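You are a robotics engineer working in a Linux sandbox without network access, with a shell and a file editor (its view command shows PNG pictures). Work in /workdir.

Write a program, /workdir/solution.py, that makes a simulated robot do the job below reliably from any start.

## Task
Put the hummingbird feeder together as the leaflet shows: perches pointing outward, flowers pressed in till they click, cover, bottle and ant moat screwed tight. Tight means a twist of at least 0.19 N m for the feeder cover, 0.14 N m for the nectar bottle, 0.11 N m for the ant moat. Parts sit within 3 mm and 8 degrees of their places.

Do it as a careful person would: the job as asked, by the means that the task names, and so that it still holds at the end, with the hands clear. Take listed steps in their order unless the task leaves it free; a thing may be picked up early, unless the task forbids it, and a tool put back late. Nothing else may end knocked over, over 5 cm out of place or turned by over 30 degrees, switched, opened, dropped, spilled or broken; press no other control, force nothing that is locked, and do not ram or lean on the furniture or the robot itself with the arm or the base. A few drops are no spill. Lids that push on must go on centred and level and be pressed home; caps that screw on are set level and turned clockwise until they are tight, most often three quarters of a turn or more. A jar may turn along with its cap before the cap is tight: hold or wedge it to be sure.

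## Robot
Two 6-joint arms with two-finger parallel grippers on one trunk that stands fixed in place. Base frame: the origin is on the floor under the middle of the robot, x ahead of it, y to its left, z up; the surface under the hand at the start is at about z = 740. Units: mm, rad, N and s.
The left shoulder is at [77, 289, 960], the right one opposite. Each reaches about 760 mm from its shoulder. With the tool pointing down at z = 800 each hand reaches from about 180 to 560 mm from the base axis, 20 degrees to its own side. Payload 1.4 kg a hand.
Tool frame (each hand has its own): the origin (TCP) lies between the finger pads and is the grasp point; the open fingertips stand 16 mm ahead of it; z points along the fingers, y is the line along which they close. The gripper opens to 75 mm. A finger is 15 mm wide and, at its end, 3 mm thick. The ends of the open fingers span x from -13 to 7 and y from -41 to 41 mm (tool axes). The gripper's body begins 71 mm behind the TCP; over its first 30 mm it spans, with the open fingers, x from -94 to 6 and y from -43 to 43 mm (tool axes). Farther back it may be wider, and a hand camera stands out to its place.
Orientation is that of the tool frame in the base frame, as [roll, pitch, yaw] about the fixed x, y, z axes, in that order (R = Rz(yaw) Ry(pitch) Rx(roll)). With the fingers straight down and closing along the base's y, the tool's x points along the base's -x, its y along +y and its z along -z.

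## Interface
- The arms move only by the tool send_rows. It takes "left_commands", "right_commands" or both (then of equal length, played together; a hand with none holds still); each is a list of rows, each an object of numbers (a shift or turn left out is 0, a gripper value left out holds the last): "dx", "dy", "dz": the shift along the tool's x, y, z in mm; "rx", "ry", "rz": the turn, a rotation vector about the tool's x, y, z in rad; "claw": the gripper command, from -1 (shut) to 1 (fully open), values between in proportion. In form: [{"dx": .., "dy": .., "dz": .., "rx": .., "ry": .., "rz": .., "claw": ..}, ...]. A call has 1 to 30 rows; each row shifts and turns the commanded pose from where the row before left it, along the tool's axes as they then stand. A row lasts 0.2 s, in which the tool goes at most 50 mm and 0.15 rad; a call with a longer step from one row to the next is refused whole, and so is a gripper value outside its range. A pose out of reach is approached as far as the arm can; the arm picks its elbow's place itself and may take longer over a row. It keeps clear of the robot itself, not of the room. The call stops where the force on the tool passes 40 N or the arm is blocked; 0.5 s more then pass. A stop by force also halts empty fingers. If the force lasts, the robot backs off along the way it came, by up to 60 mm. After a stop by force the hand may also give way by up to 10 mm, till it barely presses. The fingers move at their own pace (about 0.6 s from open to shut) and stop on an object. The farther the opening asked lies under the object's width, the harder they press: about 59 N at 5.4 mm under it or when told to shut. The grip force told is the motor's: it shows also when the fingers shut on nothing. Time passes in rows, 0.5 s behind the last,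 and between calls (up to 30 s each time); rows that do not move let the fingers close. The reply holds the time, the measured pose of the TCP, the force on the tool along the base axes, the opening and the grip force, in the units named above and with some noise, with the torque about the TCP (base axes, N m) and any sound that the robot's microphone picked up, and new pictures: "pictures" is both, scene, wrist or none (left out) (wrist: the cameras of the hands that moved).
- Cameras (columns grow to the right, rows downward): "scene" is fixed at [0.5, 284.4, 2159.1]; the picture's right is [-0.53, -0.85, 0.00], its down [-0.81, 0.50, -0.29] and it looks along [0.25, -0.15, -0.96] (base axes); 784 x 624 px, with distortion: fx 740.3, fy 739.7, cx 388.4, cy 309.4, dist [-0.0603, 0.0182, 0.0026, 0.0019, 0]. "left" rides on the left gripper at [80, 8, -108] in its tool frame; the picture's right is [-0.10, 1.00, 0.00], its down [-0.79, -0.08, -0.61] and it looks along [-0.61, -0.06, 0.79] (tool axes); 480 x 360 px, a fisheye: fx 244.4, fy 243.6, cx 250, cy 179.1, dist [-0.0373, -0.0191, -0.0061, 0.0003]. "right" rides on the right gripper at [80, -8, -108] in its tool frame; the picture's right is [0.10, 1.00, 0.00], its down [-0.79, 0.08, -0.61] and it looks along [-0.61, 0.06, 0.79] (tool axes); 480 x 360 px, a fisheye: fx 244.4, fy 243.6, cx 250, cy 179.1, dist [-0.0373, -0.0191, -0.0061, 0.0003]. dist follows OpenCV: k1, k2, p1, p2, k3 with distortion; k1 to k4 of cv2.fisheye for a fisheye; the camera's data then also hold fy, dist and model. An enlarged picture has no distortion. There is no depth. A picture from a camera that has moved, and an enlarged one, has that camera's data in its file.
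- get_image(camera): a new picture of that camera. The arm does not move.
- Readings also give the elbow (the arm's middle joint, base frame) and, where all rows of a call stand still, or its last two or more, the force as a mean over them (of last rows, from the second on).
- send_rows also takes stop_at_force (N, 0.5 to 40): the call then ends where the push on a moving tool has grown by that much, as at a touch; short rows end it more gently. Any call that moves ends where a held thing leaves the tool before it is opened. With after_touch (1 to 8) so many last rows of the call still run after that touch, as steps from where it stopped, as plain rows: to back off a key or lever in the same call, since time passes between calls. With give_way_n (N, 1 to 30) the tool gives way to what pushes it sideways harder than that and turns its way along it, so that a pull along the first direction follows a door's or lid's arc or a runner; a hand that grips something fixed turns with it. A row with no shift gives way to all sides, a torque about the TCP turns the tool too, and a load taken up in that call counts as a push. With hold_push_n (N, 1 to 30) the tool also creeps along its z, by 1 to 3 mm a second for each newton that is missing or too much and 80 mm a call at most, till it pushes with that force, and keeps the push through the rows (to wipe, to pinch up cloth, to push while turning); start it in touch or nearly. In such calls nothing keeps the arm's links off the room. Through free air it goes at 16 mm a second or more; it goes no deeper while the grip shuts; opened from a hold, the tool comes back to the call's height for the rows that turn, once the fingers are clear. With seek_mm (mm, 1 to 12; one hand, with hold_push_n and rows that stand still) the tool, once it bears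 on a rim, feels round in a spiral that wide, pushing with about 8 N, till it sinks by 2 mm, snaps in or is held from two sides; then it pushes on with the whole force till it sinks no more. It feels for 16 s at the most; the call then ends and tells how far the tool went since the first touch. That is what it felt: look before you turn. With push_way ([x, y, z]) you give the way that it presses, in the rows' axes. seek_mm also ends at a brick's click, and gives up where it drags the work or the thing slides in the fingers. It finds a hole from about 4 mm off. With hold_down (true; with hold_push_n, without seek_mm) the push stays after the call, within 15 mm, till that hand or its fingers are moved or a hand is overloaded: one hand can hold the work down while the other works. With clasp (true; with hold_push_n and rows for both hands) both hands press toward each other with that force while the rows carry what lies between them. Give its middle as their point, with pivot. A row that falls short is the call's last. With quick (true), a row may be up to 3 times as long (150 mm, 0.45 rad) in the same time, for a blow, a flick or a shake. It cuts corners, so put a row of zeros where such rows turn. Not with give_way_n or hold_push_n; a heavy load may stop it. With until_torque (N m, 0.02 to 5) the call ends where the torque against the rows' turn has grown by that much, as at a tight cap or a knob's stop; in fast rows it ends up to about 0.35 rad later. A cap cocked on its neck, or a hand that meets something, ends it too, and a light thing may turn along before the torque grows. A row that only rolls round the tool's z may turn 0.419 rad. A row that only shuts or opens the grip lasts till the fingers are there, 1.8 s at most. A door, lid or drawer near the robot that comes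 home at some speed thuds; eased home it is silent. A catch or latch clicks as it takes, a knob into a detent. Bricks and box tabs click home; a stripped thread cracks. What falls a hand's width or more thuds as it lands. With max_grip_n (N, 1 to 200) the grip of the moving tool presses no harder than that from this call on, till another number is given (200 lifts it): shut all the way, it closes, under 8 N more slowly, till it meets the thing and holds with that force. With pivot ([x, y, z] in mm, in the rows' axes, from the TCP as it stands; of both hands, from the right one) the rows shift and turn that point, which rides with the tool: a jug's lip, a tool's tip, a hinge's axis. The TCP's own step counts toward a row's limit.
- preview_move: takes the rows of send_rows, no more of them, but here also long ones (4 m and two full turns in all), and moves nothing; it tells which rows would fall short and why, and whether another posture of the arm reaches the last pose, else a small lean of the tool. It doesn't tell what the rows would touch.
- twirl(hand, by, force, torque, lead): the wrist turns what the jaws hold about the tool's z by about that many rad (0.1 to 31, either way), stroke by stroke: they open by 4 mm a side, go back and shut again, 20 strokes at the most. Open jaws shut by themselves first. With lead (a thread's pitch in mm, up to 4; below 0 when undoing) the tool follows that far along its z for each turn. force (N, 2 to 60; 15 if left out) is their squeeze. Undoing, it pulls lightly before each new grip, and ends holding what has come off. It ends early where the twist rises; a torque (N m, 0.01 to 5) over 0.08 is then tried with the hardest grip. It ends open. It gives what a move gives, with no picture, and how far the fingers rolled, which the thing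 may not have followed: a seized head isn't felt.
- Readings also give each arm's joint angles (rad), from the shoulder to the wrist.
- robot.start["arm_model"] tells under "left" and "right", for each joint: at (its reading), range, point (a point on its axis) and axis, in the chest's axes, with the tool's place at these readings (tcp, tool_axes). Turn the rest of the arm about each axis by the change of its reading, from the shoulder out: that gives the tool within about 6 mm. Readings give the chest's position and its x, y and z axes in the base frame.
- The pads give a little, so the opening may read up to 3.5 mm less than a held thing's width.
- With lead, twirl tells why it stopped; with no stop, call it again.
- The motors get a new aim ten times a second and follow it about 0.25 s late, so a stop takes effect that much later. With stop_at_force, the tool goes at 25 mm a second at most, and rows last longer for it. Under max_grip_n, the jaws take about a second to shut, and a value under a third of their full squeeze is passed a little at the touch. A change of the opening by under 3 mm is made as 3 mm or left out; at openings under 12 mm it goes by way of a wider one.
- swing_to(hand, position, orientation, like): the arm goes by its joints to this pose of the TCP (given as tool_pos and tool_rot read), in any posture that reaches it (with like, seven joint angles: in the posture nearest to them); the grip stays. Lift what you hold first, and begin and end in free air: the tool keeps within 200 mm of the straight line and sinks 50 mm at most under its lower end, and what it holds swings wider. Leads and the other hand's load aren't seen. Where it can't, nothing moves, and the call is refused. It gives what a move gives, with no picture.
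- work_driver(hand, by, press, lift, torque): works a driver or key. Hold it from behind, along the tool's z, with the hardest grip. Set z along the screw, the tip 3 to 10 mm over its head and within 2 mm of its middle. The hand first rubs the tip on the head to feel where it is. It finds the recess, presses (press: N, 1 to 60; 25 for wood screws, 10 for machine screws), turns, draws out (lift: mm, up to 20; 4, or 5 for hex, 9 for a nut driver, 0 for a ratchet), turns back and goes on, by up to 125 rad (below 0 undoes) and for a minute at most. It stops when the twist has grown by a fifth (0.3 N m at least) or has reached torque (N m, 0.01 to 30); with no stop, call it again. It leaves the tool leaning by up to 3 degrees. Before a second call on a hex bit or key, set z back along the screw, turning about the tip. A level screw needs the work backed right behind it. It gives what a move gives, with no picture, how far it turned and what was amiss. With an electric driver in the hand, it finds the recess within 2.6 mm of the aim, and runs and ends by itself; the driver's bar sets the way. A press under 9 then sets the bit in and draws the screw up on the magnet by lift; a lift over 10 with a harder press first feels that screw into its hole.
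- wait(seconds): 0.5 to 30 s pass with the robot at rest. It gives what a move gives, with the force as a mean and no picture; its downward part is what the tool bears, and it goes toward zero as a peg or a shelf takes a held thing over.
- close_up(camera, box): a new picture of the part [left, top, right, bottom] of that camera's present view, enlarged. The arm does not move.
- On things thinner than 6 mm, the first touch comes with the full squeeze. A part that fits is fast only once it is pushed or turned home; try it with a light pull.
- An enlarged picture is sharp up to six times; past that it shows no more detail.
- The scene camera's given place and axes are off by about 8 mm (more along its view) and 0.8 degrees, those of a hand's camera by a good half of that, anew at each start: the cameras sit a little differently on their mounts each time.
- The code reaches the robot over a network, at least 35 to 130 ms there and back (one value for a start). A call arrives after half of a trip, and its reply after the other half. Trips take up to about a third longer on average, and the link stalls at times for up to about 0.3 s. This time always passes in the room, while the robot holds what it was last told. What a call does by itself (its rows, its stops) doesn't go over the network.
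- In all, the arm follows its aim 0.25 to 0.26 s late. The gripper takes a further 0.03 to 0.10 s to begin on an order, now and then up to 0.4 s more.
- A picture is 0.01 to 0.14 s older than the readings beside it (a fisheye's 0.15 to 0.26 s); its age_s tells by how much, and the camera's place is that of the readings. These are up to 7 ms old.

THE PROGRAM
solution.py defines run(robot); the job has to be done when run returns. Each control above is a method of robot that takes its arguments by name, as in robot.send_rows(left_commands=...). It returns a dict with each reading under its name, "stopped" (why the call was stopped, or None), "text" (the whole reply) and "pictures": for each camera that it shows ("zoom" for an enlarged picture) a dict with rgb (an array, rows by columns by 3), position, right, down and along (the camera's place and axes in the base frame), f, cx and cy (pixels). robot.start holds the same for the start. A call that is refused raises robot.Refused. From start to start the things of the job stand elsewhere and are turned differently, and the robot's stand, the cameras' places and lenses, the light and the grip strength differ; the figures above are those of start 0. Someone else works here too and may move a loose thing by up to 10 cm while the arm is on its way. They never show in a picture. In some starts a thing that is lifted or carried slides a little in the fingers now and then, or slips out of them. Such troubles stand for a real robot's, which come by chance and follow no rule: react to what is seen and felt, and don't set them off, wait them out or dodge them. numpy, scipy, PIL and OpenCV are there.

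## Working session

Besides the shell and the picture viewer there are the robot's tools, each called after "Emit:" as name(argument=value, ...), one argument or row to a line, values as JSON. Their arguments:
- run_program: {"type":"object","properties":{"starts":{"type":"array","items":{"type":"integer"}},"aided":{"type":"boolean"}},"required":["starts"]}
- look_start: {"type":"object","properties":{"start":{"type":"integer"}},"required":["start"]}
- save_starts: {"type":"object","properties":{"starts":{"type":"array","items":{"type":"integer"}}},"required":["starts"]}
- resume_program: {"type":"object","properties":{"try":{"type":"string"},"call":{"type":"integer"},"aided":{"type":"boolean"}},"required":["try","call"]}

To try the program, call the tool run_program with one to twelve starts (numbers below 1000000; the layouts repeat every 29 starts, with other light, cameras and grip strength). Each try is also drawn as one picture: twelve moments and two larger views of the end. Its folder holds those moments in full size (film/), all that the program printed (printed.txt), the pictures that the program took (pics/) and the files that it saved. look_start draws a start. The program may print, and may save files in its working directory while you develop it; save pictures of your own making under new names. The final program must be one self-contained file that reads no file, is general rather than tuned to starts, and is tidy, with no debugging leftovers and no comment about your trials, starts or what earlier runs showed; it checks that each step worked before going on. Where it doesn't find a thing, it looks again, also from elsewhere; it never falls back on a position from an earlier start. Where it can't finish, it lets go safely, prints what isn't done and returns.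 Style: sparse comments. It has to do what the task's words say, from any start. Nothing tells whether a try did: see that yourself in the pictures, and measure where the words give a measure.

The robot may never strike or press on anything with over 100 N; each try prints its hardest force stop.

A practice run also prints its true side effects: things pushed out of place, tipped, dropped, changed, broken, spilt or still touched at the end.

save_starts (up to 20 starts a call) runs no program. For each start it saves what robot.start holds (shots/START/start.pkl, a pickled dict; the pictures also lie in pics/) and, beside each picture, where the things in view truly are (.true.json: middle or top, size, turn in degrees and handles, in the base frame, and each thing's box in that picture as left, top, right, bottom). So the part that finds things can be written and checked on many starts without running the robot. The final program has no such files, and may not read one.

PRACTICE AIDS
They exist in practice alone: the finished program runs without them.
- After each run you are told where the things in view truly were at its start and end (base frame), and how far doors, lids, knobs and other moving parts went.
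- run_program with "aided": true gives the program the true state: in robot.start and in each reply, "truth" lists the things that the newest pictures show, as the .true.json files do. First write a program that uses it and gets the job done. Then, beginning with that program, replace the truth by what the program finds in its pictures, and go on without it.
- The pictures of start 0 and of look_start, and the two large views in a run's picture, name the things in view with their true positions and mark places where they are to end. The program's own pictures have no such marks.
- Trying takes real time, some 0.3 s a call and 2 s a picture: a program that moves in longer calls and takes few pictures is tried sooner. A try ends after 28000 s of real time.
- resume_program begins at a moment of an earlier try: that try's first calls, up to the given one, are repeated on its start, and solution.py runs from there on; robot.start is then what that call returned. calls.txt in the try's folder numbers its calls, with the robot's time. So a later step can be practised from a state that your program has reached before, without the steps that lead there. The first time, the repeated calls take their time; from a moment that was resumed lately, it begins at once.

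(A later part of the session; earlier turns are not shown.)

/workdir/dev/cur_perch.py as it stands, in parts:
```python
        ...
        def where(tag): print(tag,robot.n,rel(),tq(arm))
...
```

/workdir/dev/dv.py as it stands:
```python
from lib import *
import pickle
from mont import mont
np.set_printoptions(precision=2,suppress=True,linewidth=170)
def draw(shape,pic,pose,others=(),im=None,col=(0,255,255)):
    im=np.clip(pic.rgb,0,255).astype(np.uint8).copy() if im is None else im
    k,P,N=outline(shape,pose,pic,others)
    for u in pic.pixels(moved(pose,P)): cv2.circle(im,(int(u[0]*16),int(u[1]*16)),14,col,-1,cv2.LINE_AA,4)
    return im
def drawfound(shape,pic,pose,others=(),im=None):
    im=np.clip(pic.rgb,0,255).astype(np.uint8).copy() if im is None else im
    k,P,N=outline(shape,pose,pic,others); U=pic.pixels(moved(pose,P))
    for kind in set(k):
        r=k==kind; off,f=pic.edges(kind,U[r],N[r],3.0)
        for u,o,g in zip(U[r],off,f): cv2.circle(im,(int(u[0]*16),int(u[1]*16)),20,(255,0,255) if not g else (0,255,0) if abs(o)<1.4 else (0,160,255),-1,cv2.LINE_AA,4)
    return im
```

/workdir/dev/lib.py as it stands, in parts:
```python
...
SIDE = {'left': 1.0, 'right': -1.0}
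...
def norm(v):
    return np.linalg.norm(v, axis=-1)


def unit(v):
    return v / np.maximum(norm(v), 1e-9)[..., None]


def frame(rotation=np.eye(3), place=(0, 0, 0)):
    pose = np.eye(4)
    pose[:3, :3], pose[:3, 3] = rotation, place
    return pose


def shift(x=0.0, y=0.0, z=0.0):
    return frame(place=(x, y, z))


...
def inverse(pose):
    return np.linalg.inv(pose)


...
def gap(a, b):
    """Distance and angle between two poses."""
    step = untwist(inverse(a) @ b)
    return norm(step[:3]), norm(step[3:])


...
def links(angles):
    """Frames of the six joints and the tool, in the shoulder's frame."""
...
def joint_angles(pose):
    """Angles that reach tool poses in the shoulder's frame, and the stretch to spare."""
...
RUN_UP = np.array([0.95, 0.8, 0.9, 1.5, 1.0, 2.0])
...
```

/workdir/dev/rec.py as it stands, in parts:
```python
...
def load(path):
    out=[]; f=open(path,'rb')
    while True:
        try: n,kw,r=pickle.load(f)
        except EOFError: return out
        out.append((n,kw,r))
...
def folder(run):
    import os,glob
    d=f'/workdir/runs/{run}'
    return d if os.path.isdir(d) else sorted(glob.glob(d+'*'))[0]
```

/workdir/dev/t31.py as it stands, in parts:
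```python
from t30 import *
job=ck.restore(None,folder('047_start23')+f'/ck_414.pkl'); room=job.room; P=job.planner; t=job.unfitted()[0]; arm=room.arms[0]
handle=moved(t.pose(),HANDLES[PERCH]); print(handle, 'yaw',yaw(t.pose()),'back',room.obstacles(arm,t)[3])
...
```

```bash
cd /workdir; ls runs | head -70 | tr '\n' ' '; ls runs/047_start25 | grep -v "^ov_\|^ck_" ; head -5 runs/047_start25/calls.txt; grep -rl "seek" runs --include=*.txt --include=*.py | head; cat dev/cur.py dev/stub.py dev/exp.py dev/ck.py
```

```text
002_start1 004_start1 005_start1 006_start1 007_start1 008_start10 008_start18 008_start2 008_start8 009_start1 010_start1 011_start2 011_start8 012_start24 012_start25 012_start8 013_start0 013_start1 013_start2 013_start8 014_start0 014_start1 014_start2 015_start0 016_start0 017_start0 018_start0 019_start0 020_start0 021_start0 022_start0 023_start0 024_start0 025_start0 026_start0 027_start0 028_start0 029_start0 030_start0 031_start0 032_start0 033_start0 034_start0 035_start0 036_start0 037_start0 038_start0 039_start0 040_start1 040_start2 040_start3 041_start1 041_start16 041_start17 041_start2 041_start3 042_start1 043_start1 043_start2 043_start3 043_start4 043_start5 043_start6 044_start5 045_start5 046_start10 046_start11 046_start12 046_start13 046_start14 calls.txt
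film
film.png
log.txt
pics
printed.txt
rec.pkl
solution.py
1 1.8 s close_up
2 2.2 s close_up
3 5.4 s send_rows
4 9.3 s send_rows
5 9.5 s get_image
runs/021_start0/log.txt
runs/030_start0/log.txt
runs/022_start0/log.txt
from exp import *
import lib
def main(robot): lib.run(robot)
import sys; sys.path.insert(0,'/workdir/dev')
import importlib, exp
def run(robot): exp.run(robot)
from dv import *
from rec import *
import time, ck, contextlib, traceback, importlib
def show(room):
    for t in room.things: print(t.shape.name,t.known,t.middle().round(1),tilt(t.pose()).round(1),'foot',round(t.corners()[:,2].min(),1))
    for arm in room.arms: print(arm.joints.errors, untwist(arm.flange.local), untwist(inverse(arm.shoulder)@arm.base.local))
def run(robot):
    robot=Rec(robot); t0=time.process_time(); msg=''
    import cur
    with open('log.txt','w',buffering=1) as f, contextlib.redirect_stdout(f):
        try: msg=cur.main(robot)
        except Capped: msg='CAPPED'; print('Not finished: capped')
        except Exception: msg=traceback.format_exc()[-900:]; print(msg)
    print('cpu',round(time.process_time()-t0),'calls',robot.n,msg)
def extra(r):
    return ' | '.join(l for l in r['text'].split('\n') if not l.startswith(('time_s','left_','right_','chest','left joints','right joints')))
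def say(job,arm,tag=''):
    r=arm.reply; s=arm.side
    print(tag,job.robot.n,'t',r['time_s'],'tcp',arm.pose()[:3,3].round(2),'roll',round(arm.joints.read[5]),'F',r[s+'_wrist_force'],'M',r[s+'_moment'],'w',arm.opening,r['stopped'] or '',extra(r))
def yaw(p): return round(np.degrees(np.arctan2(p[1,0],p[0,0])),1)
def start(robot,run,n):
    import glob
    job=ck.restore(robot,folder(run)+f'/ck_{n}.pkl'); job.__class__=Builder; return job,job.room
def spin(arm,axis,angle,step=7.5,rest=0,**o):
    n=int(np.ceil(abs(angle)/step)); t=arm.pose()
    return arm.follow([axis@turn(Z,-a)@inverse(axis)@t for a in np.linspace(0,angle,n+1)[1:]],rest=rest,**o)
def tq(arm):
    r=arm.reply; s=arm.side
    return 'roll %d Mz %.2f F %s z %.1f %s%s'%(arm.joints.read[5],r[s+'_moment'][2],r[s+'_wrist_force'],arm.pose()[2,3],r['stopped'] or '',extra(r))
def see(job,arm,things=None):
    room=job.room; basin,cover=room.basin,room.cover
    basin.hang(None,basin.pose(),variance(3,3,.2,.05,.05,10)); cover.hang(None,cover.pose(),variance(3,3,2,1,1,20))
    for t in (cover,basin):
        pic=room.zoom(arm.camera,t.corners(),10); best=None
        for a in range(-36,36,9):
            m=Match(t.shape,pic,inverse(arm.camera.pose())@t.pose()@turn(Z,a),variance(3,3,2,1,1,6),room.around(arm.camera,t),14)
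            if best is None or m.merit>best.merit: best=m
        t.local=t.local@turn(Z,untwist(inverse(t.pose())@arm.camera.pose()@best.pose)[5]); room.accept(arm.camera,t,best)
    print('  see',job.robot.n,'basin',basin.pose()[:3,3].round(1),round(yaw(basin.pose())%72,1),'rel',untwist(inverse(basin.pose())@cover.pose()).round(1)[:5],round((yaw(cover.pose())-yaw(basin.pose()))%72,1))
_track=Room.track; _adopt=Room.adopt; _snap=Room.snap; _look=Room.look
def snap(self,*a,**k):
    p=_snap(self,*a,**k); Room.pic=p; return p
def look(self,arm,thing,*a,**k):
    r=_look(self,arm,thing,*a,**k); p=Room.pic; im=None
    try:
        for t in [thing]+([self.cover] if thing is self.basin and self.cover.fitted else []):
            im=draw(t.shape,p,inverse(p.camera.pose())@t.pose(),self.around(p.camera,t),im)
        cv2.imwrite(f'ov_{self.robot.n}.jpg',im[...,::-1])
    except Exception as e: print('overlay',e)
    return r
Room.snap=snap; Room.look=look
import pickle
def save(job,name=None):
    import lib
    class P(pickle.Pickler):
        def persistent_id(s,o):
            if o is job.robot: return 'robot'
            if o is job.planner.grips: return 'grips'
            if isinstance(o,lib.Shape): return o.name.upper()
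    n=job.robot.n
    P(open(f'ck_{n}.pkl','wb')).dump(job); print('CHECKPOINT',n,name)
def restore(robot,path):
    import lib
    class U(pickle.Unpickler):
        def persistent_load(s,k): return robot if k=='robot' else None if k=='planner' else lib.all_grips() if k=='grips' else getattr(lib,k)
    job=U(open(path,'rb')).load()
    if job.planner is None:
        job.planner=lib.Planner(job.room)
        for t in job.room.things: t.failures=0
        for arm in job.room.arms: arm.sounds=''
    job.room.__dict__.setdefault('hints',[])
    if robot is not None: robot.n=int(path.split('_')[-1][:-4]); open('offset','w').write(str(robot.n))
    return job
```

```bash
cd /workdir; grep -h -B2 -A3 "seek" runs/021_start0/log.txt runs/022_start0/log.txt runs/030_start0/log.txt | cut -c1-420 | head -70
```

```text
over 259 [-0.87 -0.24 13.3  -0.17  0.43  0.05] roll 15 Mz 0.03 F [2.8, 1.5, 9.3] z 782.1 
push 5 260 [-0.82 -0.13 13.31 -0.06  0.31 -0.05] roll 15 Mz 0.06 F [-2.0, -1.3, 7.4] z 782.1 
seek 261 [-0.81 -1.98 13.37  1.6  -0.73 -0.25] roll 14 Mz 0.04 F [3.3, 1.5, 9.9] z 782.1 the right tool went since the first touch: [0.0, -0.5, 0.0]
push 15 262 [-1.35 -1.94 12.33  1.58 -0.91 -0.25] roll 14 Mz 0.00 F [-0.7, -0.1, 17.8] z 781.1 
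ease 263 [-0.57 -1.37 13.88  1.57 -1.13 -0.25] roll 14 Mz 0.03 F [0.2, 0.4, 1.2] z 782.6 
      basin True [ 2.64  0.    1.   18.45]
--
== 0,0,6 266 t 410.6 [ 0.69  0.33 16.25 -0.02  0.4  -0.1 ] roll 15 Mz 0.03 F [-4.4, -1.0, 1.1] z 785.1 
touch 267 t 412.4 [-1.85 -0.15  9.71 -0.01  1.08 -0.21] roll 15 Mz 0.06 F [-0.9, 0.4, 3.0] z 778.5 
seek 268 t 430.1 [ 1.74  2.35  1.83  0.06  3.25 -0.37] roll 15 Mz 0.00 F [-7.0, -1.6, 9.9] z 770.7 : [2.6, 4.1, 0.4]
      basin False [ 0.08 -6.15]
   look 272 right basin again [ 0.03  0.    0.94 34.94] [ 320.6 -158.4  753.7] 0.0
== -2,0,6 276 t 439.6 [-1.51  0.12 15.96 -0.11 -0.31  0.07] roll 16 Mz 0.01 F [5.2, 0.9, -2.4] z 784.9 
touch 277 t 441.4 [-2.45  0.34 12.07 -0.16 -0.26  0.06] roll 16 Mz 0.05 F [-0.5, -1.0, 5.3] z 781.0 
seek 278 t 444.7 [-2.34  0.12  1.67 -0.15 -0.09  0.06] roll 16 Mz 0.00 F [-0.5, 0.6, 5.6] z 770.6 stopped in row 6 (right hand): it sank and bears again, or is held from two sides; the commanded pose is now the measured one: [-0.2, 0.2, -10.5] | stopped in row 6 (right hand): it sank and bears again, or is held from two sides; the commanded pose is now the measured one
      basin False [  0. -inf]
   look 282 right basin True [14.33  0.    1.   40.05] [ 320.7 -157.9  753.7] 0.0
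== 2,0,6 286 t 453.2 [ 1.44 -0.63 15.38 -0.01  0.21 -0.09] roll 16 Mz -0.02 F [0.8, 0.2, 0.7] z 784.4 
touch 287 t 455.0 [-0.43 -1.06 12.92 -0.1   0.56 -0.1 ] roll 16 Mz 0.00 F [-0.3, 0.3, 8.2] z 781.9 
seek 288 t 471.8 [-2.85  4.21 12.45 -1.94 -2.16  0.67] roll 16 Mz 0.04 F [-0.3, -4.4, 10.3] z 781.3 : [-2.2, 2.7, -0.2]
      basin False [  0. -inf]
   look 292 right basin False [  0.3  -14.83   1.24] [ 320.7 -157.9  753.7] 0.0
== 0,2,6 296 t 480.9 [-0.23  1.99 15.82 -0.01  0.14  0.19] roll 16 Mz 0.00 F [-3.4, -1.7, 0.7] z 784.8 
touch 297 t 482.6 [ 0.28  2.31 12.92 -0.01  0.14  0.19] roll 16 Mz 0.00 F [-4.6, -2.3, 8.3] z 781.9 
seek 298 t 499.4 [ 1.99  3.64 13.02 -0.82  1.28  0.19] roll 16 Mz -0.08 F [-5.0, -2.6, 10.1] z 782.0 : [0.4, 3.1, 0.2]
      basin False [  0. -inf]
   look 302 right basin False [  0.14 -42.31  -7.28] [ 320.7 -157.9  753.7] 0.0
== -2,-2,9 306 t 508.7 [-0.42 -1.04 16.49  0.2  -0.49  0.34] roll 15 Mz -0.02 F [-4.4, -2.2, 1.1] z 785.4 
touch 307 t 510.5 [-1.65 -1.3  13.01  0.12 -0.08  0.32] roll 15 Mz -0.02 F [-1.0, -0.6, 8.7] z 782.0 
seek 308 t 527.3 [-4.08  3.76 12.62 -1.67 -3.09  0.98] roll 16 Mz 0.07 F [-0.7, -4.5, 10.9] z 781.5 : [-2.7, 3.0, 0.0]
      basin False [  0. -inf]
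   look 312 right basin False [  0.13 -35.63 -11.02] [ 320.7 -157.9  753.7] 0.0
== 1,1,9 316 t 536.5 [-1.27  0.89 14.98  0.02  0.42  0.07] roll 16 Mz -0.03 F [3.3, 1.2, -0.7] z 784.0 
touch 317 t 538.3 [-1.01  0.31  9.65 -0.11  0.32  0.05] roll 16 Mz -0.01 F [0.0, 0.3, 1.8] z 778.6 
seek 318 t 556.1 [-3.36  3.28  1.11 -1.14 -1.75  0.79] roll 16 Mz 0.08 F [-1.7, -5.3, 12.5] z 770.0 : [-0.5, 0.9, 0.2]
      basin False [  0. -inf]
   look 322 right basin False [  0.11 -35.64  -2.89] [ 320.7 -157.9  753.7] 0.0
== -1.5,0,0 326 t 565.4 [-2.89  0.3  14.9  -0.1   0.49  0.17] roll 15 Mz -0.03 F [2.7, 1.0, -0.4] z 783.9 
--
over 334 552.3 [ 1.94 -0.11 11.12] roll 83 Mz 0.02 F [-0.8, 2.0, 1.0] z 806.0 
seek 335 569.7 [ 2.82 -0.64  7.01] roll 82 Mz 0.06 F [-0.1, -1.9, 10.2] z 801.9 the left tool went since the first touch: [-0.2, 0.0, -0.1]
ease 336 571.4 [ 2.02 -0.36  8.09] roll 82 Mz 0.00 F [3.8, -5.5, 4.1] z 803.0 
   look 338 left basin True [25.55  0.    0.92 62.22] [ 305.6 -166.9  753.4] 0.0
over 341 579.5 [1.91 0.56 9.16] roll 83 Mz 0.01 F [1.2, -1.5, 1.5] z 804.0 
seek 342 594.2 [-6.57  6.68  1.01] roll 82 Mz -0.03 F [-1.0, 0.5, 4.0] z 795.9 stopped in row 2 (left hand): it sank and bears again, or is held from two sides; the commanded pose is now the measured onethe left tool went since the first touch: [-9.6, -6.1, -7.0] | stopped in row 2 (left hand): it sank and bears again, or is held from two sides; the commanded pose is now the measured one
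ease 343 596.0 [-6.41  6.58  1.3 ] roll 82 Mz 0.01 F [0.8, 0.5, 3.0] z 796.2 
   look 345 left basin True [ 6.3   0.    0.76 42.14] [ 303.2 -171.   753.7] 0.0
over 348 605.5 [-1.8  -0.83  9.63] roll 78 Mz 0.05 F [1.1, 0.2, 2.6] z 804.8 
seek 349 622.9 [-1.26 -0.67  6.18] roll 77 Mz 0.06 F [-2.5, 6.9, 8.7] z 801.3 the left tool went since the first touch: [-0.2, -0.1, 0.2]
ease 350 624.6 [-4.09  3.06  7.39] roll 77 Mz -0.04 F [-2.0, 8.3, 1.4] z 802.6 
   look 352 left basin True [ 4.5   0.    0.93 60.27] [ 303.4 -171.2  753.8] 0.0
over 355 632.8 [0.17 1.87 9.35] roll 78 Mz 0.05 F [0.7, -0.3, 1.8] z 804.5 
seek 356 635.0 [ 1.43  1.12 -0.31] roll 78 Mz 0.05 F [-0.5, 0.4, 3.1] z 794.9 stopped in row 2 (left hand): it sank and bears again, or is held from two sides; the commanded pose is now the measured onethe left tool went since the first touch: [0.2, 0.0, -0.9] | heard: snap | stopped in row 2 (left hand): it sank and bears again, or is held from two sides; the commanded pose is now the measured one
ease 357 636.8 [ 1.65  1.19 -0.67] roll 78 Mz 0.00 F [0.9, -0.8, 4.3] z 794.5 
   look 359 left basin True [44.68 10.    0.87 47.06] [ 303.2 -167.6  753.8] 0.0
over 362 645.1 [ 0.47 -2.19 11.78] roll 79 Mz 0.02 F [-0.8, 1.9, -0.3] z 807.2 
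seek 363 663.1 [ 3.47 -5.82 -3.58] roll 80 Mz 0.10 F [-1.1, -1.5, 8.2] z 791.8 the left tool went since the first touch: [1.5, 0.6, -1.3]
ease 364 664.8 [ 3.83 -6.08 -2.71] roll 80 Mz -0.04 F [-1.9, 2.5, 1.0] z 792.7 
   look 366 left basin False [ 0.7  24.85  0.36] [ 303.2 -167.6  753.8] 0.0
over 369 674.1 [2.55 2.17 9.61] roll 79 Mz 0.09 F [-0.5, 2.7, -0.8] z 805.0 
seek 370 692.3 [ 2.57 -2.23 -4.76] roll 79 Mz -0.06 F [-5.2, 5.5, 7.0] z 790.7 the left tool went since the first touch: [-1.0, -0.1, -1.0]
ease 371 694.0 [ 3.   -2.38 -3.06] roll 79 Mz 0.03 F [-1.4, 1.4, -0.8] z 792.4 
   look 373 left basin True [104.38  10.     0.87  47.25] [ 304.3 -163.5  754. ] 0.1
over 376 702.3 [-2.97 -2.69 10.95] roll 79 Mz 0.04 F [0.4, -1.1, -1.6] z 806.7 
seek 377 720.7 [-1.32 -6.06 -8.54] roll 79 Mz -0.06 F [-6.2, 5.6, 7.5] z 787.3 the left tool went since the first touch: [-1.1, 0.0, -0.8]
ease 378 722.5 [ 0.24 -7.12 -6.5 ] roll 80 Mz 0.03 F [-4.2, 8.5, -1.2] z 789.3 
   look 380 left basin False [ 0.72 30.05  1.42] [ 304.3 -163.5  754. ] 0.1
```

```bash
cd /workdir/dev; export OMP_NUM_THREADS=1; cat > t42.py <<'E'
# compare run-ups on the real insertion postures
from exp import *
import sys,glob,os
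from lib import *
G=[]
for f in sorted(glob.glob('/workdir/runs/047_*')):
    L=load(f+'/rec.pkl'); log=open(f+'/log.txt').read().split('\n'); part=''; prev=None
    for i,l in enumerate(log):
        w=l.split()
        if w[:1]==['plan']: part=w[2]; prev=None
        if w[:1]==['down'] and log[i-1].split()[0]=='over' and part=='perch':
            n=int(w[1]); _,kw,r=L[n]; side='left' if 'left_commands' in kw else 'right'
            p=frame(Rotation.from_euler('xyz',r[side+'_tool_rot']).as_matrix(),r[side+'_tool_pos'])
            b=[t for k in range(n,0,-1) for t in L[k][2].get('truth') or [] if 'basin' in t['name']][0]['centre']
            if prev is None: G.append([f[-2:],inverse(shift(60,300*SIDE[side],960))@p,unit((p[:3,3]-b)*(1,1,0)),0]); prev=1
            G[-1][3]+=float(w[2])>float(w[3])
pickle.dump(G,open('/tmp/G.pkl','wb'))
E
python t42.py; cat > t43.py <<'E'
from exp import *
from lib import *
G=pickle.load(open('/tmp/G.pkl','rb'))
P=lambda q: links(q)[-1]
def jac(q): return np.array([(P(q+d*0.01)[:3,3]-P(q)[:3,3])*100 for d in np.eye(6)])
res=[]
for name,goal,out,miss in G:
    end=joint_angles(goal)[0]; down=joint_angles(shift(z=-5)@goal)[0]-end; J=jac(end)
    def drift(lead):
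        stall=np.where(np.sign(down)==np.sign(lead),np.minimum(abs(down),RUN_UP*0.8)*np.sign(down),0); return norm((stall@J)[:2])
    start=shift(*(out*6))@shift(z=11)@goal; lead=joint_angles(start)[0]-end
    signs=np.array(list(itertools.product((-1,1),repeat=6)))
    leads=np.where(abs(lead)<RUN_UP,np.where(abs(lead)<RUN_UP/4,signs,np.sign(lead))*RUN_UP,lead)
    old=leads[norm(P(end+leads)[:,:3,3]-start[:3,3]).argmin()]
    start=shift(z=14)@goal; lead=joint_angles(start)[0]-end
    r=np.random.default_rng(0).uniform(-1,1,(3000,6))
    leads=np.sign(np.where(abs(lead)<RUN_UP/8,r,lead))*np.maximum(abs(lead)*(1+r/2),RUN_UP*(1+2*r**4))
    new=leads[(norm(P(end+leads)[:,:3,3]-start[:3,3]-out*3)+0.5*norm(leads-lead)).argmin()]
    d=P(end+new)[:3,3]-goal[:3,3]
    print(name,miss,'old drift %.1f new %.1f'%(drift(old),drift(new)),'start out %.1f side %.1f up %.1f ang %.1f'%(d@out,np.cross(out,d)[2],d[2],gap(P(end+new),goal)[1]))
E
python t43.py
```

```text
19 0 old drift 0.0 new 0.0 start out 3.0 side -0.3 up 14.6 ang 2.3
19 3 old drift 0.8 new 0.0 start out 2.8 side -1.6 up 13.5 ang 3.3
19 0 old drift 2.0 new 0.0 start out 3.1 side 0.6 up 13.8 ang 3.9
19 0 old drift 0.5 new 0.0 start out 2.9 side 1.8 up 15.7 ang 4.1
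19 0 old drift 1.9 new 0.0 start out 3.1 side -0.4 up 14.3 ang 4.0
20 0 old drift 2.3 new 0.0 start out 3.2 side -0.1 up 14.3 ang 3.6
21 0 old drift 2.3 new 0.0 start out 3.9 side 0.1 up 14.1 ang 1.7
21 0 old drift 0.8 new 0.0 start out 3.7 side -0.2 up 14.6 ang 4.1
21 0 old drift 0.0 new 0.0 start out 3.3 side 0.5 up 14.1 ang 3.1
21 0 old drift 0.0 new 0.0 start out 3.2 side -0.4 up 14.1 ang 3.4
21 0 old drift 2.0 new 0.0 start out 3.4 side 0.2 up 13.8 ang 3.4
22 0 old drift 2.0 new 0.0 start out 2.5 side 0.6 up 13.6 ang 3.4
22 0 old drift 2.0 new 0.0 start out 2.3 side 0.0 up 13.7 ang 3.1
22 0 old drift 0.0 new 0.0 start out 3.2 side 0.5 up 13.8 ang 1.8
23 0 old drift 2.0 new 0.0 start out 3.0 side 0.4 up 13.1 ang 3.9
23 0 old drift 2.1 new 0.0 start out 3.2 side -0.1 up 14.3 ang 3.3
23 1 old drift 0.0 new 0.0 start out 3.0 side 0.1 up 14.1 ang 2.6
23 4 old drift 1.4 new 0.0 start out 3.2 side 0.5 up 13.9 ang 3.2
24 0 old drift 0.0 new 0.0 start out 3.7 side -0.1 up 13.7 ang 1.9
24 0 old drift 2.1 new 0.0 start out 3.6 side 0.2 up 14.1 ang 2.1
24 0 old drift 0.8 new 0.0 start out 3.3 side 0.4 up 14.6 ang 7.0
24 0 old drift 1.9 new 0.0 start out 3.0 side 0.1 up 13.0 ang 2.3
25 0 old drift 1.9 new 0.0 start out 3.9 side -0.1 up 13.7 ang 3.8
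25 2 old drift 2.2 new 0.0 start out 2.5 side 0.3 up 14.2 ang 3.2
25 0 old drift 2.1 new 0.0 start out 2.8 side -0.3 up 14.8 ang 3.2
25 0 old drift 0.0 new 0.0 start out 3.5 side -0.0 up 13.3 ang 3.1
25 9 old drift 1.3 new 0.0 start out 2.7 side -0.7 up 14.3 ang 3.5
25 9 old drift 1.3 new 0.0 start out 2.7 side -0.7 up 14.3 ang 3.5
26 0 old drift 0.0 new 0.0 start out 3.7 side -0.1 up 13.8 ang 3.1
26 1 old drift 0.0 new 0.0 start out 3.9 side -0.7 up 14.9 ang 3.4
26 0 old drift 1.9 new 0.0 start out 2.7 side -0.3 up 14.1 ang 3.6
26 0 old drift 0.0 new 0.0 start out 2.6 side -0.3 up 14.9 ang 4.1
26 0 old drift 0.0 new 0.0 start out 3.3 side 0.0 up 13.1 ang 2.2
28 0 old drift 0.0 new 0.0 start out 2.3 side 0.3 up 14.6 ang 2.4
28 1 old drift 0.0 new 0.0 start out 3.5 side 0.5 up 14.0 ang 3.1
28 0 old drift 2.3 new 0.0 start out 3.0 side -0.6 up 14.5 ang 3.6
28 1 old drift 0.0 new 0.0 start out 3.2 side 0.0 up 13.7 ang 3.7
28 0 old drift 2.0 new 0.0 start out 2.4 side 0.3 up 14.1 ang 3.3
29 1 old drift 0.0 new 0.0 start out 2.6 side -0.4 up 13.8 ang 3.7
29 1 old drift 0.5 new 0.0 start out 3.0 side 0.6 up 16.8 ang 4.4
29 4 old drift 0.0 new 0.0 start out 3.4 side 0.7 up 14.5 ang 3.3
29 1 old drift 0.0 new 0.0 start out 3.1 side 0.2 up 14.2 ang 2.2
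29 1 old drift 0.0 new 0.0 start out 2.4 side -0.3 up 14.7 ang 3.2
t7 0 old drift 0.0 new 0.0 start out 3.0 side -0.3 up 15.0 ang 2.2
t7 2 old drift 0.0 new 0.0 start out 3.7 side 0.3 up 13.7 ang 3.4
t7 0 old drift 0.0 new 0.0 start out 3.1 side 0.2 up 14.0 ang 2.6
t7 3 old drift 1.1 new 0.0 start out 3.2 side 0.4 up 14.0 ang 3.9
t7 0 old drift 1.9 new 0.0 start out 2.1 side 0.1 up 13.8 ang 3.3
t7 1 old drift 1.1 new 0.0 start out 2.9 side -0.8 up 13.7 ang 3.4
```

```bash
cd /workdir/dev; export OMP_NUM_THREADS=1; cat > t44.py <<'E'
from exp import *
import sys,re
def go(run,a,b):
    L=load(folder(run)+'/rec.pkl'); log=open(folder(run)+'/log.txt').read().split('\n')
    downs={int(l.split()[1]):l for i,l in enumerate(log) if l.strip().startswith('down') and log[i-1].split()[0]=='over'}
    def at(n,step,near=None):
        while True:
            T=L[n][2].get('truth') or []; base=[t for t in T if 'basin' in t['name'] or 'cover' in t['name']]
            ps=[t for t in T if t['name']=='perch' and base and norm(np.subtract(t['centre'],base[0]['centre'])[:2])<110]
            if ps: return max(ps,key=lambda t:t['centre'][2]) if near is None else min(ps,key=lambda t:norm(np.subtract(t['centre'],near))),base[0],n
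            n+=step
    print(run)
    for n in downs:
        if a<n<b:
            p,base,_=at(n-1,-1); q,b2,m=at(n+1,1,p['centre']); side='left' if 'left_commands' in L[n][1] else 'right'
            R=lambda k: np.array(L[k][2].get(side+'_tool_pos',[np.nan]*3))
            print(n,'base',base['centre'][:2],'before',p['centre'],p['yaw'],p.get('tilt'),'after',m-n,q['centre'],q['yaw'],q.get('tilt'),'moved',(R(n)-R(n-1)).round(1),(R(n+1)-R(n)).round(1),downs[n].split()[2])
go('047_start25',200,940); go('047_start29',150,620); go('047_start7',200,500); go('047_start19',200,400);go('047_start23',400,900)
E
python t44.py
```

```text
047_start25
210 base [397.0, -96.0] before [303.0, -74.0, 772.0] 169.0 0 after 1 [304.0, -74.0, 768.0] 169.0 0 moved [nan nan nan] [ 0.4 -0.3  0.5] 25.6
227 base [397.0, -96.0] before [305.0, -75.0, 771.0] 168.0 0 after 1 [307.0, -74.0, 769.0] 169.0 1 moved [nan nan nan] [0.3 0.4 1. ] 28.0
267 base [397.0, -96.0] before [304.0, -74.0, 774.0] 169.0 0 after 1 [304.0, -74.0, 757.0] 169.0 0 moved [nan nan nan] [-0.6  0.5 -8.4] 22.4
318 base [397.0, -96.0] before [348.0, -171.0, 773.0] -119.0 1 after 1 [348.0, -171.0, 757.0] -119.0 1 moved [nan nan nan] [-0.8 -0.1 -7.3] 21.6
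387 base [397.0, -96.0] before [455.0, -158.0, 774.0] -47.0 1 after 1 [455.0, -159.0, 759.0] -48.0 1 moved [nan nan nan] [-0.2 -0.9 -4.7] 20.7
442 base [397.0, -96.0] before [475.0, -53.0, 771.0] 25.0 1 after 1 [476.0, -52.0, 769.0] 25.0 0 moved [nan nan nan] [ 0.1 -0.4 -0.3] 26.3
457 base [397.0, -96.0] before [475.0, -53.0, 773.0] 25.0 1 after 1 [476.0, -51.0, 769.0] 25.0 0 moved [nan nan nan] [ 0.3 -0.2  0.3] 26.4
493 base [397.0, -96.0] before [476.0, -53.0, 773.0] 25.0 1 after 1 [477.0, -51.0, 769.0] 25.0 1 moved [nan nan nan] [ 0.   0.1 -0.1] 26.4
528 base [397.0, -96.0] before [476.0, -53.0, 773.0] 25.0 1 after 1 [478.0, -52.0, 769.0] 25.0 1 moved [nan nan nan] [0.  0.  0.2] 26.3
559 base [397.0, -96.0] before [477.0, -52.0, 774.0] 25.0 1 after 1 [479.0, -51.0, 769.0] 25.0 1 moved [nan nan nan] [ 0.1 -0.3 -0.5] 25.9
590 base [397.0, -96.0] before [475.0, -52.0, 774.0] 25.0 1 after 1 [476.0, -51.0, 769.0] 25.0 1 moved [nan nan nan] [ 0.1 -0.2 -0.2] 25.8
613 base [397.0, -96.0] before [476.0, -53.0, 774.0] 25.0 1 after 1 [476.0, -53.0, 768.0] 25.0 1 moved [nan nan nan] [-0.4 -0.4 -0.5] 25.0
644 base [397.0, -95.0] before [476.0, -51.0, 773.0] 25.0 1 after 1 [475.0, -51.0, 769.0] 25.0 1 moved [nan nan nan] [ 0.2 -0.2 -0.3] 26.3
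663 base [397.0, -95.0] before [474.0, -53.0, 773.0] 25.0 1 after 1 [476.0, -52.0, 768.0] 25.0 1 moved [nan nan nan] [-0.1 -0.7 -2.4] 26.5
678 base [397.0, -96.0] before [476.0, -53.0, 772.0] 25.0 0 after 1 [479.0, -51.0, 769.0] 25.0 1 moved [nan nan nan] [ 0.3  0.3 -1.3] 26.7
701 base [397.0, -96.0] before [477.0, -52.0, 772.0] 25.0 0 after 1 [477.0, -51.0, 769.0] 25.0 1 moved [nan nan nan] [-0.1  0.3 -0.1] 26.5
730 base [397.0, -96.0] before [476.0, -54.0, 773.0] 25.0 0 after 1 [477.0, -52.0, 769.0] 25.0 1 moved [nan nan nan] [-0.1  0.1  0. ] 26.1
765 base [397.0, -96.0] before [476.0, -52.0, 775.0] 25.0 1 after 1 [476.0, -52.0, 768.0] 26.0 1 moved [nan nan nan] [ 0.  -0.1  0. ] 25.6
808 base [397.0, -96.0] before [474.0, -54.0, 771.0] 25.0 1 after 1 [476.0, -53.0, 768.0] 25.0 1 moved [nan nan nan] [-0.5 -0.9 -1.7] 25.7
835 base [397.0, -96.0] before [474.0, -53.0, 773.0] 25.0 1 after 1 [475.0, -51.0, 769.0] 25.0 1 moved [nan nan nan] [ 0.  -0.5 -1.3] 26.1
878 base [397.0, -96.0] before [475.0, -55.0, 772.0] 25.0 1 after 1 [476.0, -54.0, 768.0] 25.0 1 moved [nan nan nan] [-0.3  0.2 -0.9] 25.0
897 base [397.0, -96.0] before [476.0, -51.0, 774.0] 25.0 0 after 1 [478.0, -50.0, 769.0] 25.0 1 moved [nan nan nan] [-0.1 -0.6 -0.6] 25.7
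932 base [396.0, -96.0] before [474.0, -55.0, 773.0] 25.0 1 after 1 [475.0, -53.0, 765.0] 25.0 0 moved [nan nan nan] [-0.2  0.3 -4. ] 25.5
047_start29
193 base [274.0, -96.0] before [339.0, -158.0, 757.0] -41.0 0 after 57 [378.0, -77.0, 787.0] 5.0 1 moved [nan nan nan] [-0.4  0.1 -0.5] 25.7
261 base [286.0, -84.0] before [381.0, -73.0, 773.0] 4.0 1 after 1 [380.0, -73.0, 769.0] 4.0 1 moved [nan nan nan] [ 0.6 -0.1  1. ] 26.6
274 base [286.0, -84.0] before [382.0, -73.0, 772.0] 5.0 1 after 1 [381.0, -73.0, 757.0] 5.0 1 moved [nan nan nan] [-0.5 -0.4 -7.4] 22.0
323 base [286.0, -82.0] before [326.0, -162.0, 772.0] -68.0 1 after 1 [326.0, -163.0, 768.0] -67.0 0 moved [nan nan nan] [-1.   0.3 -1.1] 24.9
380 base [287.0, -83.0] before [308.0, 8.0, 775.0] 79.0 1 after 1 [309.0, 9.0, 769.0] 79.0 1 moved [nan nan nan] [-0.4 -0.4 -1.3] 24.7
399 base [287.0, -83.0] before [309.0, 10.0, 772.0] 79.0 1 after 1 [310.0, 11.0, 769.0] 79.0 2 moved [nan nan nan] [-0.4  0.2 -0.1] 27.0
439 base [287.0, -83.0] before [311.0, 9.0, 773.0] 77.0 0 after 1 [312.0, 9.0, 768.0] 77.0 0 moved [nan nan nan] [-1.5 -0.4 -1.3] 25.5
462 base [287.0, -83.0] before [311.0, 9.0, 773.0] 77.0 0 after 1 [311.0, 9.0, 764.0] 76.0 0 moved [nan nan nan] [-0.9 -0.1 -4.6] 25.5
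504 base [287.0, -74.0] before [359.0, -23.0, 774.0] 38.0 1 after 1 [360.0, -24.0, 768.0] 38.0 1 moved [nan nan nan] [0.1 0.  0.3] 25.2
515 base [286.0, -74.0] before [361.0, -22.0, 772.0] 38.0 1 after 1 [360.0, -22.0, 757.0] 38.0 1 moved [nan nan nan] [-0.8 -0.5 -5.9] 22.0
580 base [287.0, -74.0] before [257.0, 6.0, 773.0] 110.0 1 after 1 [256.0, 5.0, 769.0] 110.0 1 moved [nan nan nan] [0.1 0.5 1. ] 26.1
593 base [287.0, -74.0] before [257.0, 6.0, 774.0] 110.0 1 after 1 [257.0, 6.0, 757.0] 110.0 1 moved [nan nan nan] [-0.4  0.1 -5.8] 20.5
047_start7
208 base [355.0, -61.0] before [274.0, -95.0, 774.0] -161.0 1 after 1 [274.0, -95.0, 769.0] -161.0 1 moved [nan nan nan] [0.5 0.  0.7] 25.9
225 base [355.0, -61.0] before [273.0, -95.0, 773.0] -161.0 1 after 1 [273.0, -95.0, 768.0] -161.0 1 moved [nan nan nan] [ 0.1 -0.3  0.8] 26.3
259 base [355.0, -61.0] before [272.0, -95.0, 772.0] -161.0 0 after 1 [272.0, -95.0, 757.0] -161.0 0 moved [nan nan nan] [-0.5  0.2 -7.6] 22.5
296 base [355.0, -61.0] before [444.0, -92.0, 773.0] -18.0 1 after 1 [446.0, -94.0, 769.0] -18.0 1 moved [nan nan nan] [-0.1  0.3 -2.1] 26.6
315 base [355.0, -61.0] before [446.0, -93.0, 771.0] -17.0 0 after 1 [448.0, -95.0, 769.0] -17.0 1 moved [nan nan nan] [-0.1  0.  -1.2] 27.1
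368 base [355.0, -61.0] before [446.0, -92.0, 773.0] -17.0 0 after 1 [447.0, -95.0, 769.0] -17.0 0 moved [nan nan nan] [-0.4  0.5 -1.9] 27.0
411 base [355.0, -61.0] before [445.0, -92.0, 771.0] -17.0 0 after 1 [446.0, -93.0, 762.0] -17.0 0 moved [nan nan nan] [ 0.8 -0.1 -6.1] 24.3
440 base [355.0, -61.0] before [305.0, 7.0, 772.0] 127.0 1 after 1 [304.0, 7.0, 757.0] 127.0 1 moved [nan nan nan] [ 0.4  0.5 -6.2] 21.9
484 base [355.0, -61.0] before [360.0, -154.0, 771.0] -89.0 1 after 1 [361.0, -157.0, 766.0] -89.0 1 moved [nan nan nan] [-0.9 -1.2 -3.8] 25.2
047_start19
210 base [332.0, -62.0] before [399.0, -4.0, 773.0] 45.0 1 after 1 [400.0, -4.0, 758.0] 45.0 1 moved [nan nan nan] [-0.2  0.2 -6.5] 21.2
236 base [332.0, -63.0] before [320.0, -156.0, 773.0] -100.0 0 after 1 [322.0, -159.0, 769.0] -100.0 1 moved [nan nan nan] [-0.7  0.4 -2. ] 27.2
251 base [332.0, -63.0] before [322.0, -159.0, 774.0] -100.0 1 after 1 [322.0, -160.0, 769.0] -99.0 1 moved [nan nan nan] [-0.1  0.1 -0.2] 26.4
276 base [332.0, -63.0] before [319.0, -157.0, 772.0] -100.0 0 after 1 [320.0, -157.0, 766.0] -100.0 0 moved [nan nan nan] [-0.2  0.  -1.7] 24.6
317 base [332.0, -63.0] before [294.0, 13.0, 771.0] 117.0 1 after 1 [294.0, 13.0, 757.0] 117.0 1 moved [nan nan nan] [-0.1  0.  -8.5] 23.4
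351 base [325.0, -59.0] before [413.0, -104.0, 776.0] -24.0 1 after 1 [411.0, -101.0, 759.0] -24.0 1 moved [nan nan nan] [-0.5 -0.4 -9.2] 24.0
388 base [331.0, -60.0] before [275.0, 9.0, 773.0] 126.0 1 after 1 [274.0, 9.0, 757.0] 126.0 1 moved [nan nan nan] [ 0.5  1.1 -8.5] 23.0
047_start23
405 base [445.0, -175.0] before [482.0, -98.0, 773.0] 64.0 1 after 1 [483.0, -98.0, 764.0] 63.0 1 moved [nan nan nan] [-1.  -0.1 -4.1] 25.5
```

```bash
cd /workdir/dev; export OMP_NUM_THREADS=1; ./seg 047_start26 440 490 170 | head -50; python calls.py 047_start26 450 475 | cut -c1-330
```

```text
 down 440 14.7 17.5 [0.2, 1.7, 2.7] 
 down 441 12.8 16.0 [0.3, 0.7, 5.0] 
 pushed 442 -0.9 heard: snap
 look 446 left basin True [ 9.77 0. 1. 170.71] [ 397.5 -105. 753.2] 0.0
 look 447 left flower True [ 4.41 0. 0.85 58.51] [ 354.4 -106.4 775.4] 1.8
 check flower True [ 0.51 0.14 0.46 -1.5 -0.89 119.92]
CHECKPOINT 447 None
 plan 447 flower [('left', 'main', 20, 20, ([431., -66., 796.]))]
 look 450 left flower True [ 5.9 2. 0.99 89.97] [631.7 175.6 751.1] 0.7
 look 452 left flower True [ 1.69 2. 0.99 88.85] [633.9 174.3 750.7] 0.7
 look 454 left flower True [ 3.69 2. 0.99 79.35] [637.4 174. 749.1] 0.8
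SETBACK 455 the left arm was stopped: stopped in row 4 (left hand): the force on the tool passed its limit at 40 N (the readings are from after the stop); the commanded p
 plan 456 flower [('left', 'main', 10, 10, ([429., -68., 796.]))]
SETBACK 457 the left arm was stopped: stopped in row 2 (left hand): the force on the tool passed its limit at 40 N (the readings are from after the stop); the commanded p
 plan 458 flower [('left', 'main', 10, 10, ([429., -68., 796.]))]
SETBACK 459 the left arm was stopped: stopped in row 2 (left hand): the force on the tool passed its limit at 40 N (the readings are from after the stop); the commanded p
 look 462 left flower True [ 0. 0. 0.99 84.57] [615. 175.8 750.7] 38.3
 look 464 left flower True [10.14 0. 0.99 86.24] [616.3 176.7 750.1] 38.6
 plan 464 flower [('left', 'petals', 21, 14, ([338., 98., 763.])), ('right', 'main', 39, 10, ([ 391., -143., 796.]))]
 look 466 left flower True [ 7.66 0. 1. 84.11] [616.6 176.5 749.9] 38.5
 look 468 left flower True [ 1.87 2. 0.99 81.31] [619.2 176. 749.6] 38.4
 look 470 left flower True [ 0. 0. 0.98 82.55] [626.9 173.1 750.2] 38.0
SETBACK 471 the left arm was stopped: stopped in row 4 (left hand): the force on the tool passed its limit at 40 N (the readings are from after the stop); the commanded p
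 look 474 left flower True [ 6.16 0. 0.97 81.38] [585.4 245.7 750.3] 0.2
 around board [ 1.11 0. 0.99 10.44]
 look 477 left flower True [13.04 0. 0.98 81.85] [585.9 245.8 749.6] 0.4
 around board [0.33 0. 0.73 9.2 ]
 plan 478 flower [('left', 'main', 0, 0, ([428., -71., 795.]))]
 look 480 left flower True [ 2.04 2. 0.97 82.78] [588.5 246.2 749. ] 1.1
 around board [ 3.77 2. 0.84 14.73]
 look 483 left flower True [29.16 0. 0.99 77.43] [589. 246.3 750. ] 0.8
 look 485 left flower True [11.2 0. 0.99 81.96] [588.7 246.4 749.8] 0.8
 look 487 left flower True [ 4.55 0. 0.99 82.37] [588.6 246.4 749.7] 0.8
 aimed 487 [ 0.29 -0.41 1.17 0.03 0.22 0.15]
 gripped 488 flower 13.5 13.6 0.5 [-4.7, 0.7, 1.6]
 gripped 489 flower 12.3 13.6 0.5 [-5.8, 0.5, 2.6]
450 close_up left
451 send_ l 8 [ 4.7 -6.  25.7  0.8  0.1  0. ]  > [630.3 173.9 802.9] F [10.3  0.2 -0.8] M [-0.04  0.03 -0.05] w 29.4 0.1  
452 close_up left
453 send_ l 8 [-1.3 -2.  24.4  0.3 -0.7  0.3]  > [640.9 167.4 785.4] F [-9.2  0.8  1.4] M [-0.09 -0.01  0.01] w 29.4 0.0  
454 close_up left
455 send_ l 9 [-15.2  18.4  25.2  -5.3  -2.   -0.9]  > [630.3 169.4 770.8] F [ 0.  -0.2 -3.5] M [ 0.02  0.05 -0.03] w 29.4 0.0 stopped in row 4 (left hand): the force on the tool passed its limit at 40 N (the readings are from after the stop); the commanded pose is now the measured one stops so far: 1, the hardest at 40 N | stop
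456 send_ l 6 [ -1.3  -2.7 -40.6   0.1  -0.1  -0.2]  > [633.9 188.3 812.7] F [-13.4   0.3   0.4] M [-0.03  0.    0.04] w 29.4 0.1  stops so far: 1, the hardest at 40 N
457 send_ l 8 [-59.3  33.2 -34.6  -1.7 -12.3  11.8]  > [617.6 191.3 787.8] F [-29.2   0.5  -5.7] M [-0.05  0.01 -0.01] w 29.4 0.0 stopped in row 2 (left hand): the force on the tool passed its limit at 40 N (the readings are from after the stop); the commanded pose is now the measured one stops so far: 2, the hardest at 40 N | s
458 send_ l 5 [  0.1  -0.8 -19.9   0.   -0.    0. ]  > [618.1 198.  804.5] F [-28.7  -0.1  -5.2] M [-0.06 -0.04  0.04] w 29.4 0.0  stops so far: 2, the hardest at 40 N
459 send_ l 9 [-105.1  -37.1  -55.3    9.2  -10.1  -13.1]  > [616.8 200.8 804.9] F [4.  0.2 0.5] M [0.04 0.08 0.01] w 29.4 0.0 stopped in row 2 (left hand): the force on the tool passed its limit at 40 N (the readings are from after the stop); the commanded pose is now the measured one stops so far: 3, the hardest at 40 N | stop
460 send_ l 4 [-0.  0.  0. -0. -0. -0.]  > [616.  200.1 803.9] F [-1.9  0.6  0.6] M [0.05 0.01 0.  ] w 29.4 0.0  stops so far: 3, the hardest at 40 N
461 send_ l 28 [ 16.2  -2.9  -3.4  -3.4 -36.1 134.3]  > [614.5 140.2 821.5] F [10.4 -4.4 -0.9] M [-0.09  0.06  0.04] w 29.4 0.1  stops so far: 3, the hardest at 40 N
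462 close_up left
463 send_ l 21 [ 49.6  66.  -37.3  24.5 -22.2  84.4]  > [628.9 225.5 861.4] F [-1.6 -0.2 -2.7] M [ 0.05 -0.05  0.05] w 29.4 0.0  stops so far: 3, the hardest at 40 N
464 close_up left
465 send_ l 13 [-70.4   7.5  51.   21.1  39.2  16.4]  > [608.7 141.1 820.6] F [-5.6  3.6  2.3] M [-0.07  0.   -0.09] w 42.6 0.1  stops so far: 3, the hardest at 40 N
466 close_up left
467 send_ l 9 [-0.2 -4.  36.   1.9  0.7 -0.8]  > [609.  156.8 781.2] F [-2.4  0.4 -1.4] M [0.01 0.03 0.07] w 42.6 0.0  stops so far: 3, the hardest at 40 N
468 close_up left
469 send_ l 8 [ 3.6  8.4 17.7 -1.2  0.1  0.6]  > [625.2 159.5 767.1] F [-23.2  11.    1.4] M [ 0.01 -0.03 -0.03] w 42.6 0.1  stops so far: 3, the hardest at 40 N
470 close_up left
471 send_ l 9 [-13.2 -14.   18.9   4.   -1.1   1.1]  > [613.4 161.6 759.1] F [ 5.4 -3.8 -1.9] M [0.08 0.   0.02] w 42.6 0.1 stopped in row 4 (left hand): the force on the tool passed its limit at 40 N (the readings are from after the stop); the commanded pose is now the measured one stops so far: 4, the hardest at 40 N | stopped
472 send_ l 6 [ -1.3   2.7 -40.7  -0.1  -0.1   0.2]  > [605.6 148.7 776.2] F [-6.4  3.9 -0.4] M [ 0.04  0.03 -0.03] w 42.6 0.0 stopped in row 4 (left hand): the force on the tool passed its limit at 40 N (the readings are from after the stop); the commanded pose is now the measured one stops so far: 5, the hardest at 40 N | stop
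473 send_ l 29 [  82.8  -19.7  -36.8    3.   -14.3 -127.4]  > [584.6 235.  829.1] F [10.8 -2.  -0.5] M [0.05 0.03 0.  ] w 42.6 0.0  stops so far: 5, the hardest at 40 N
474 close_up left
475 close_up left
```

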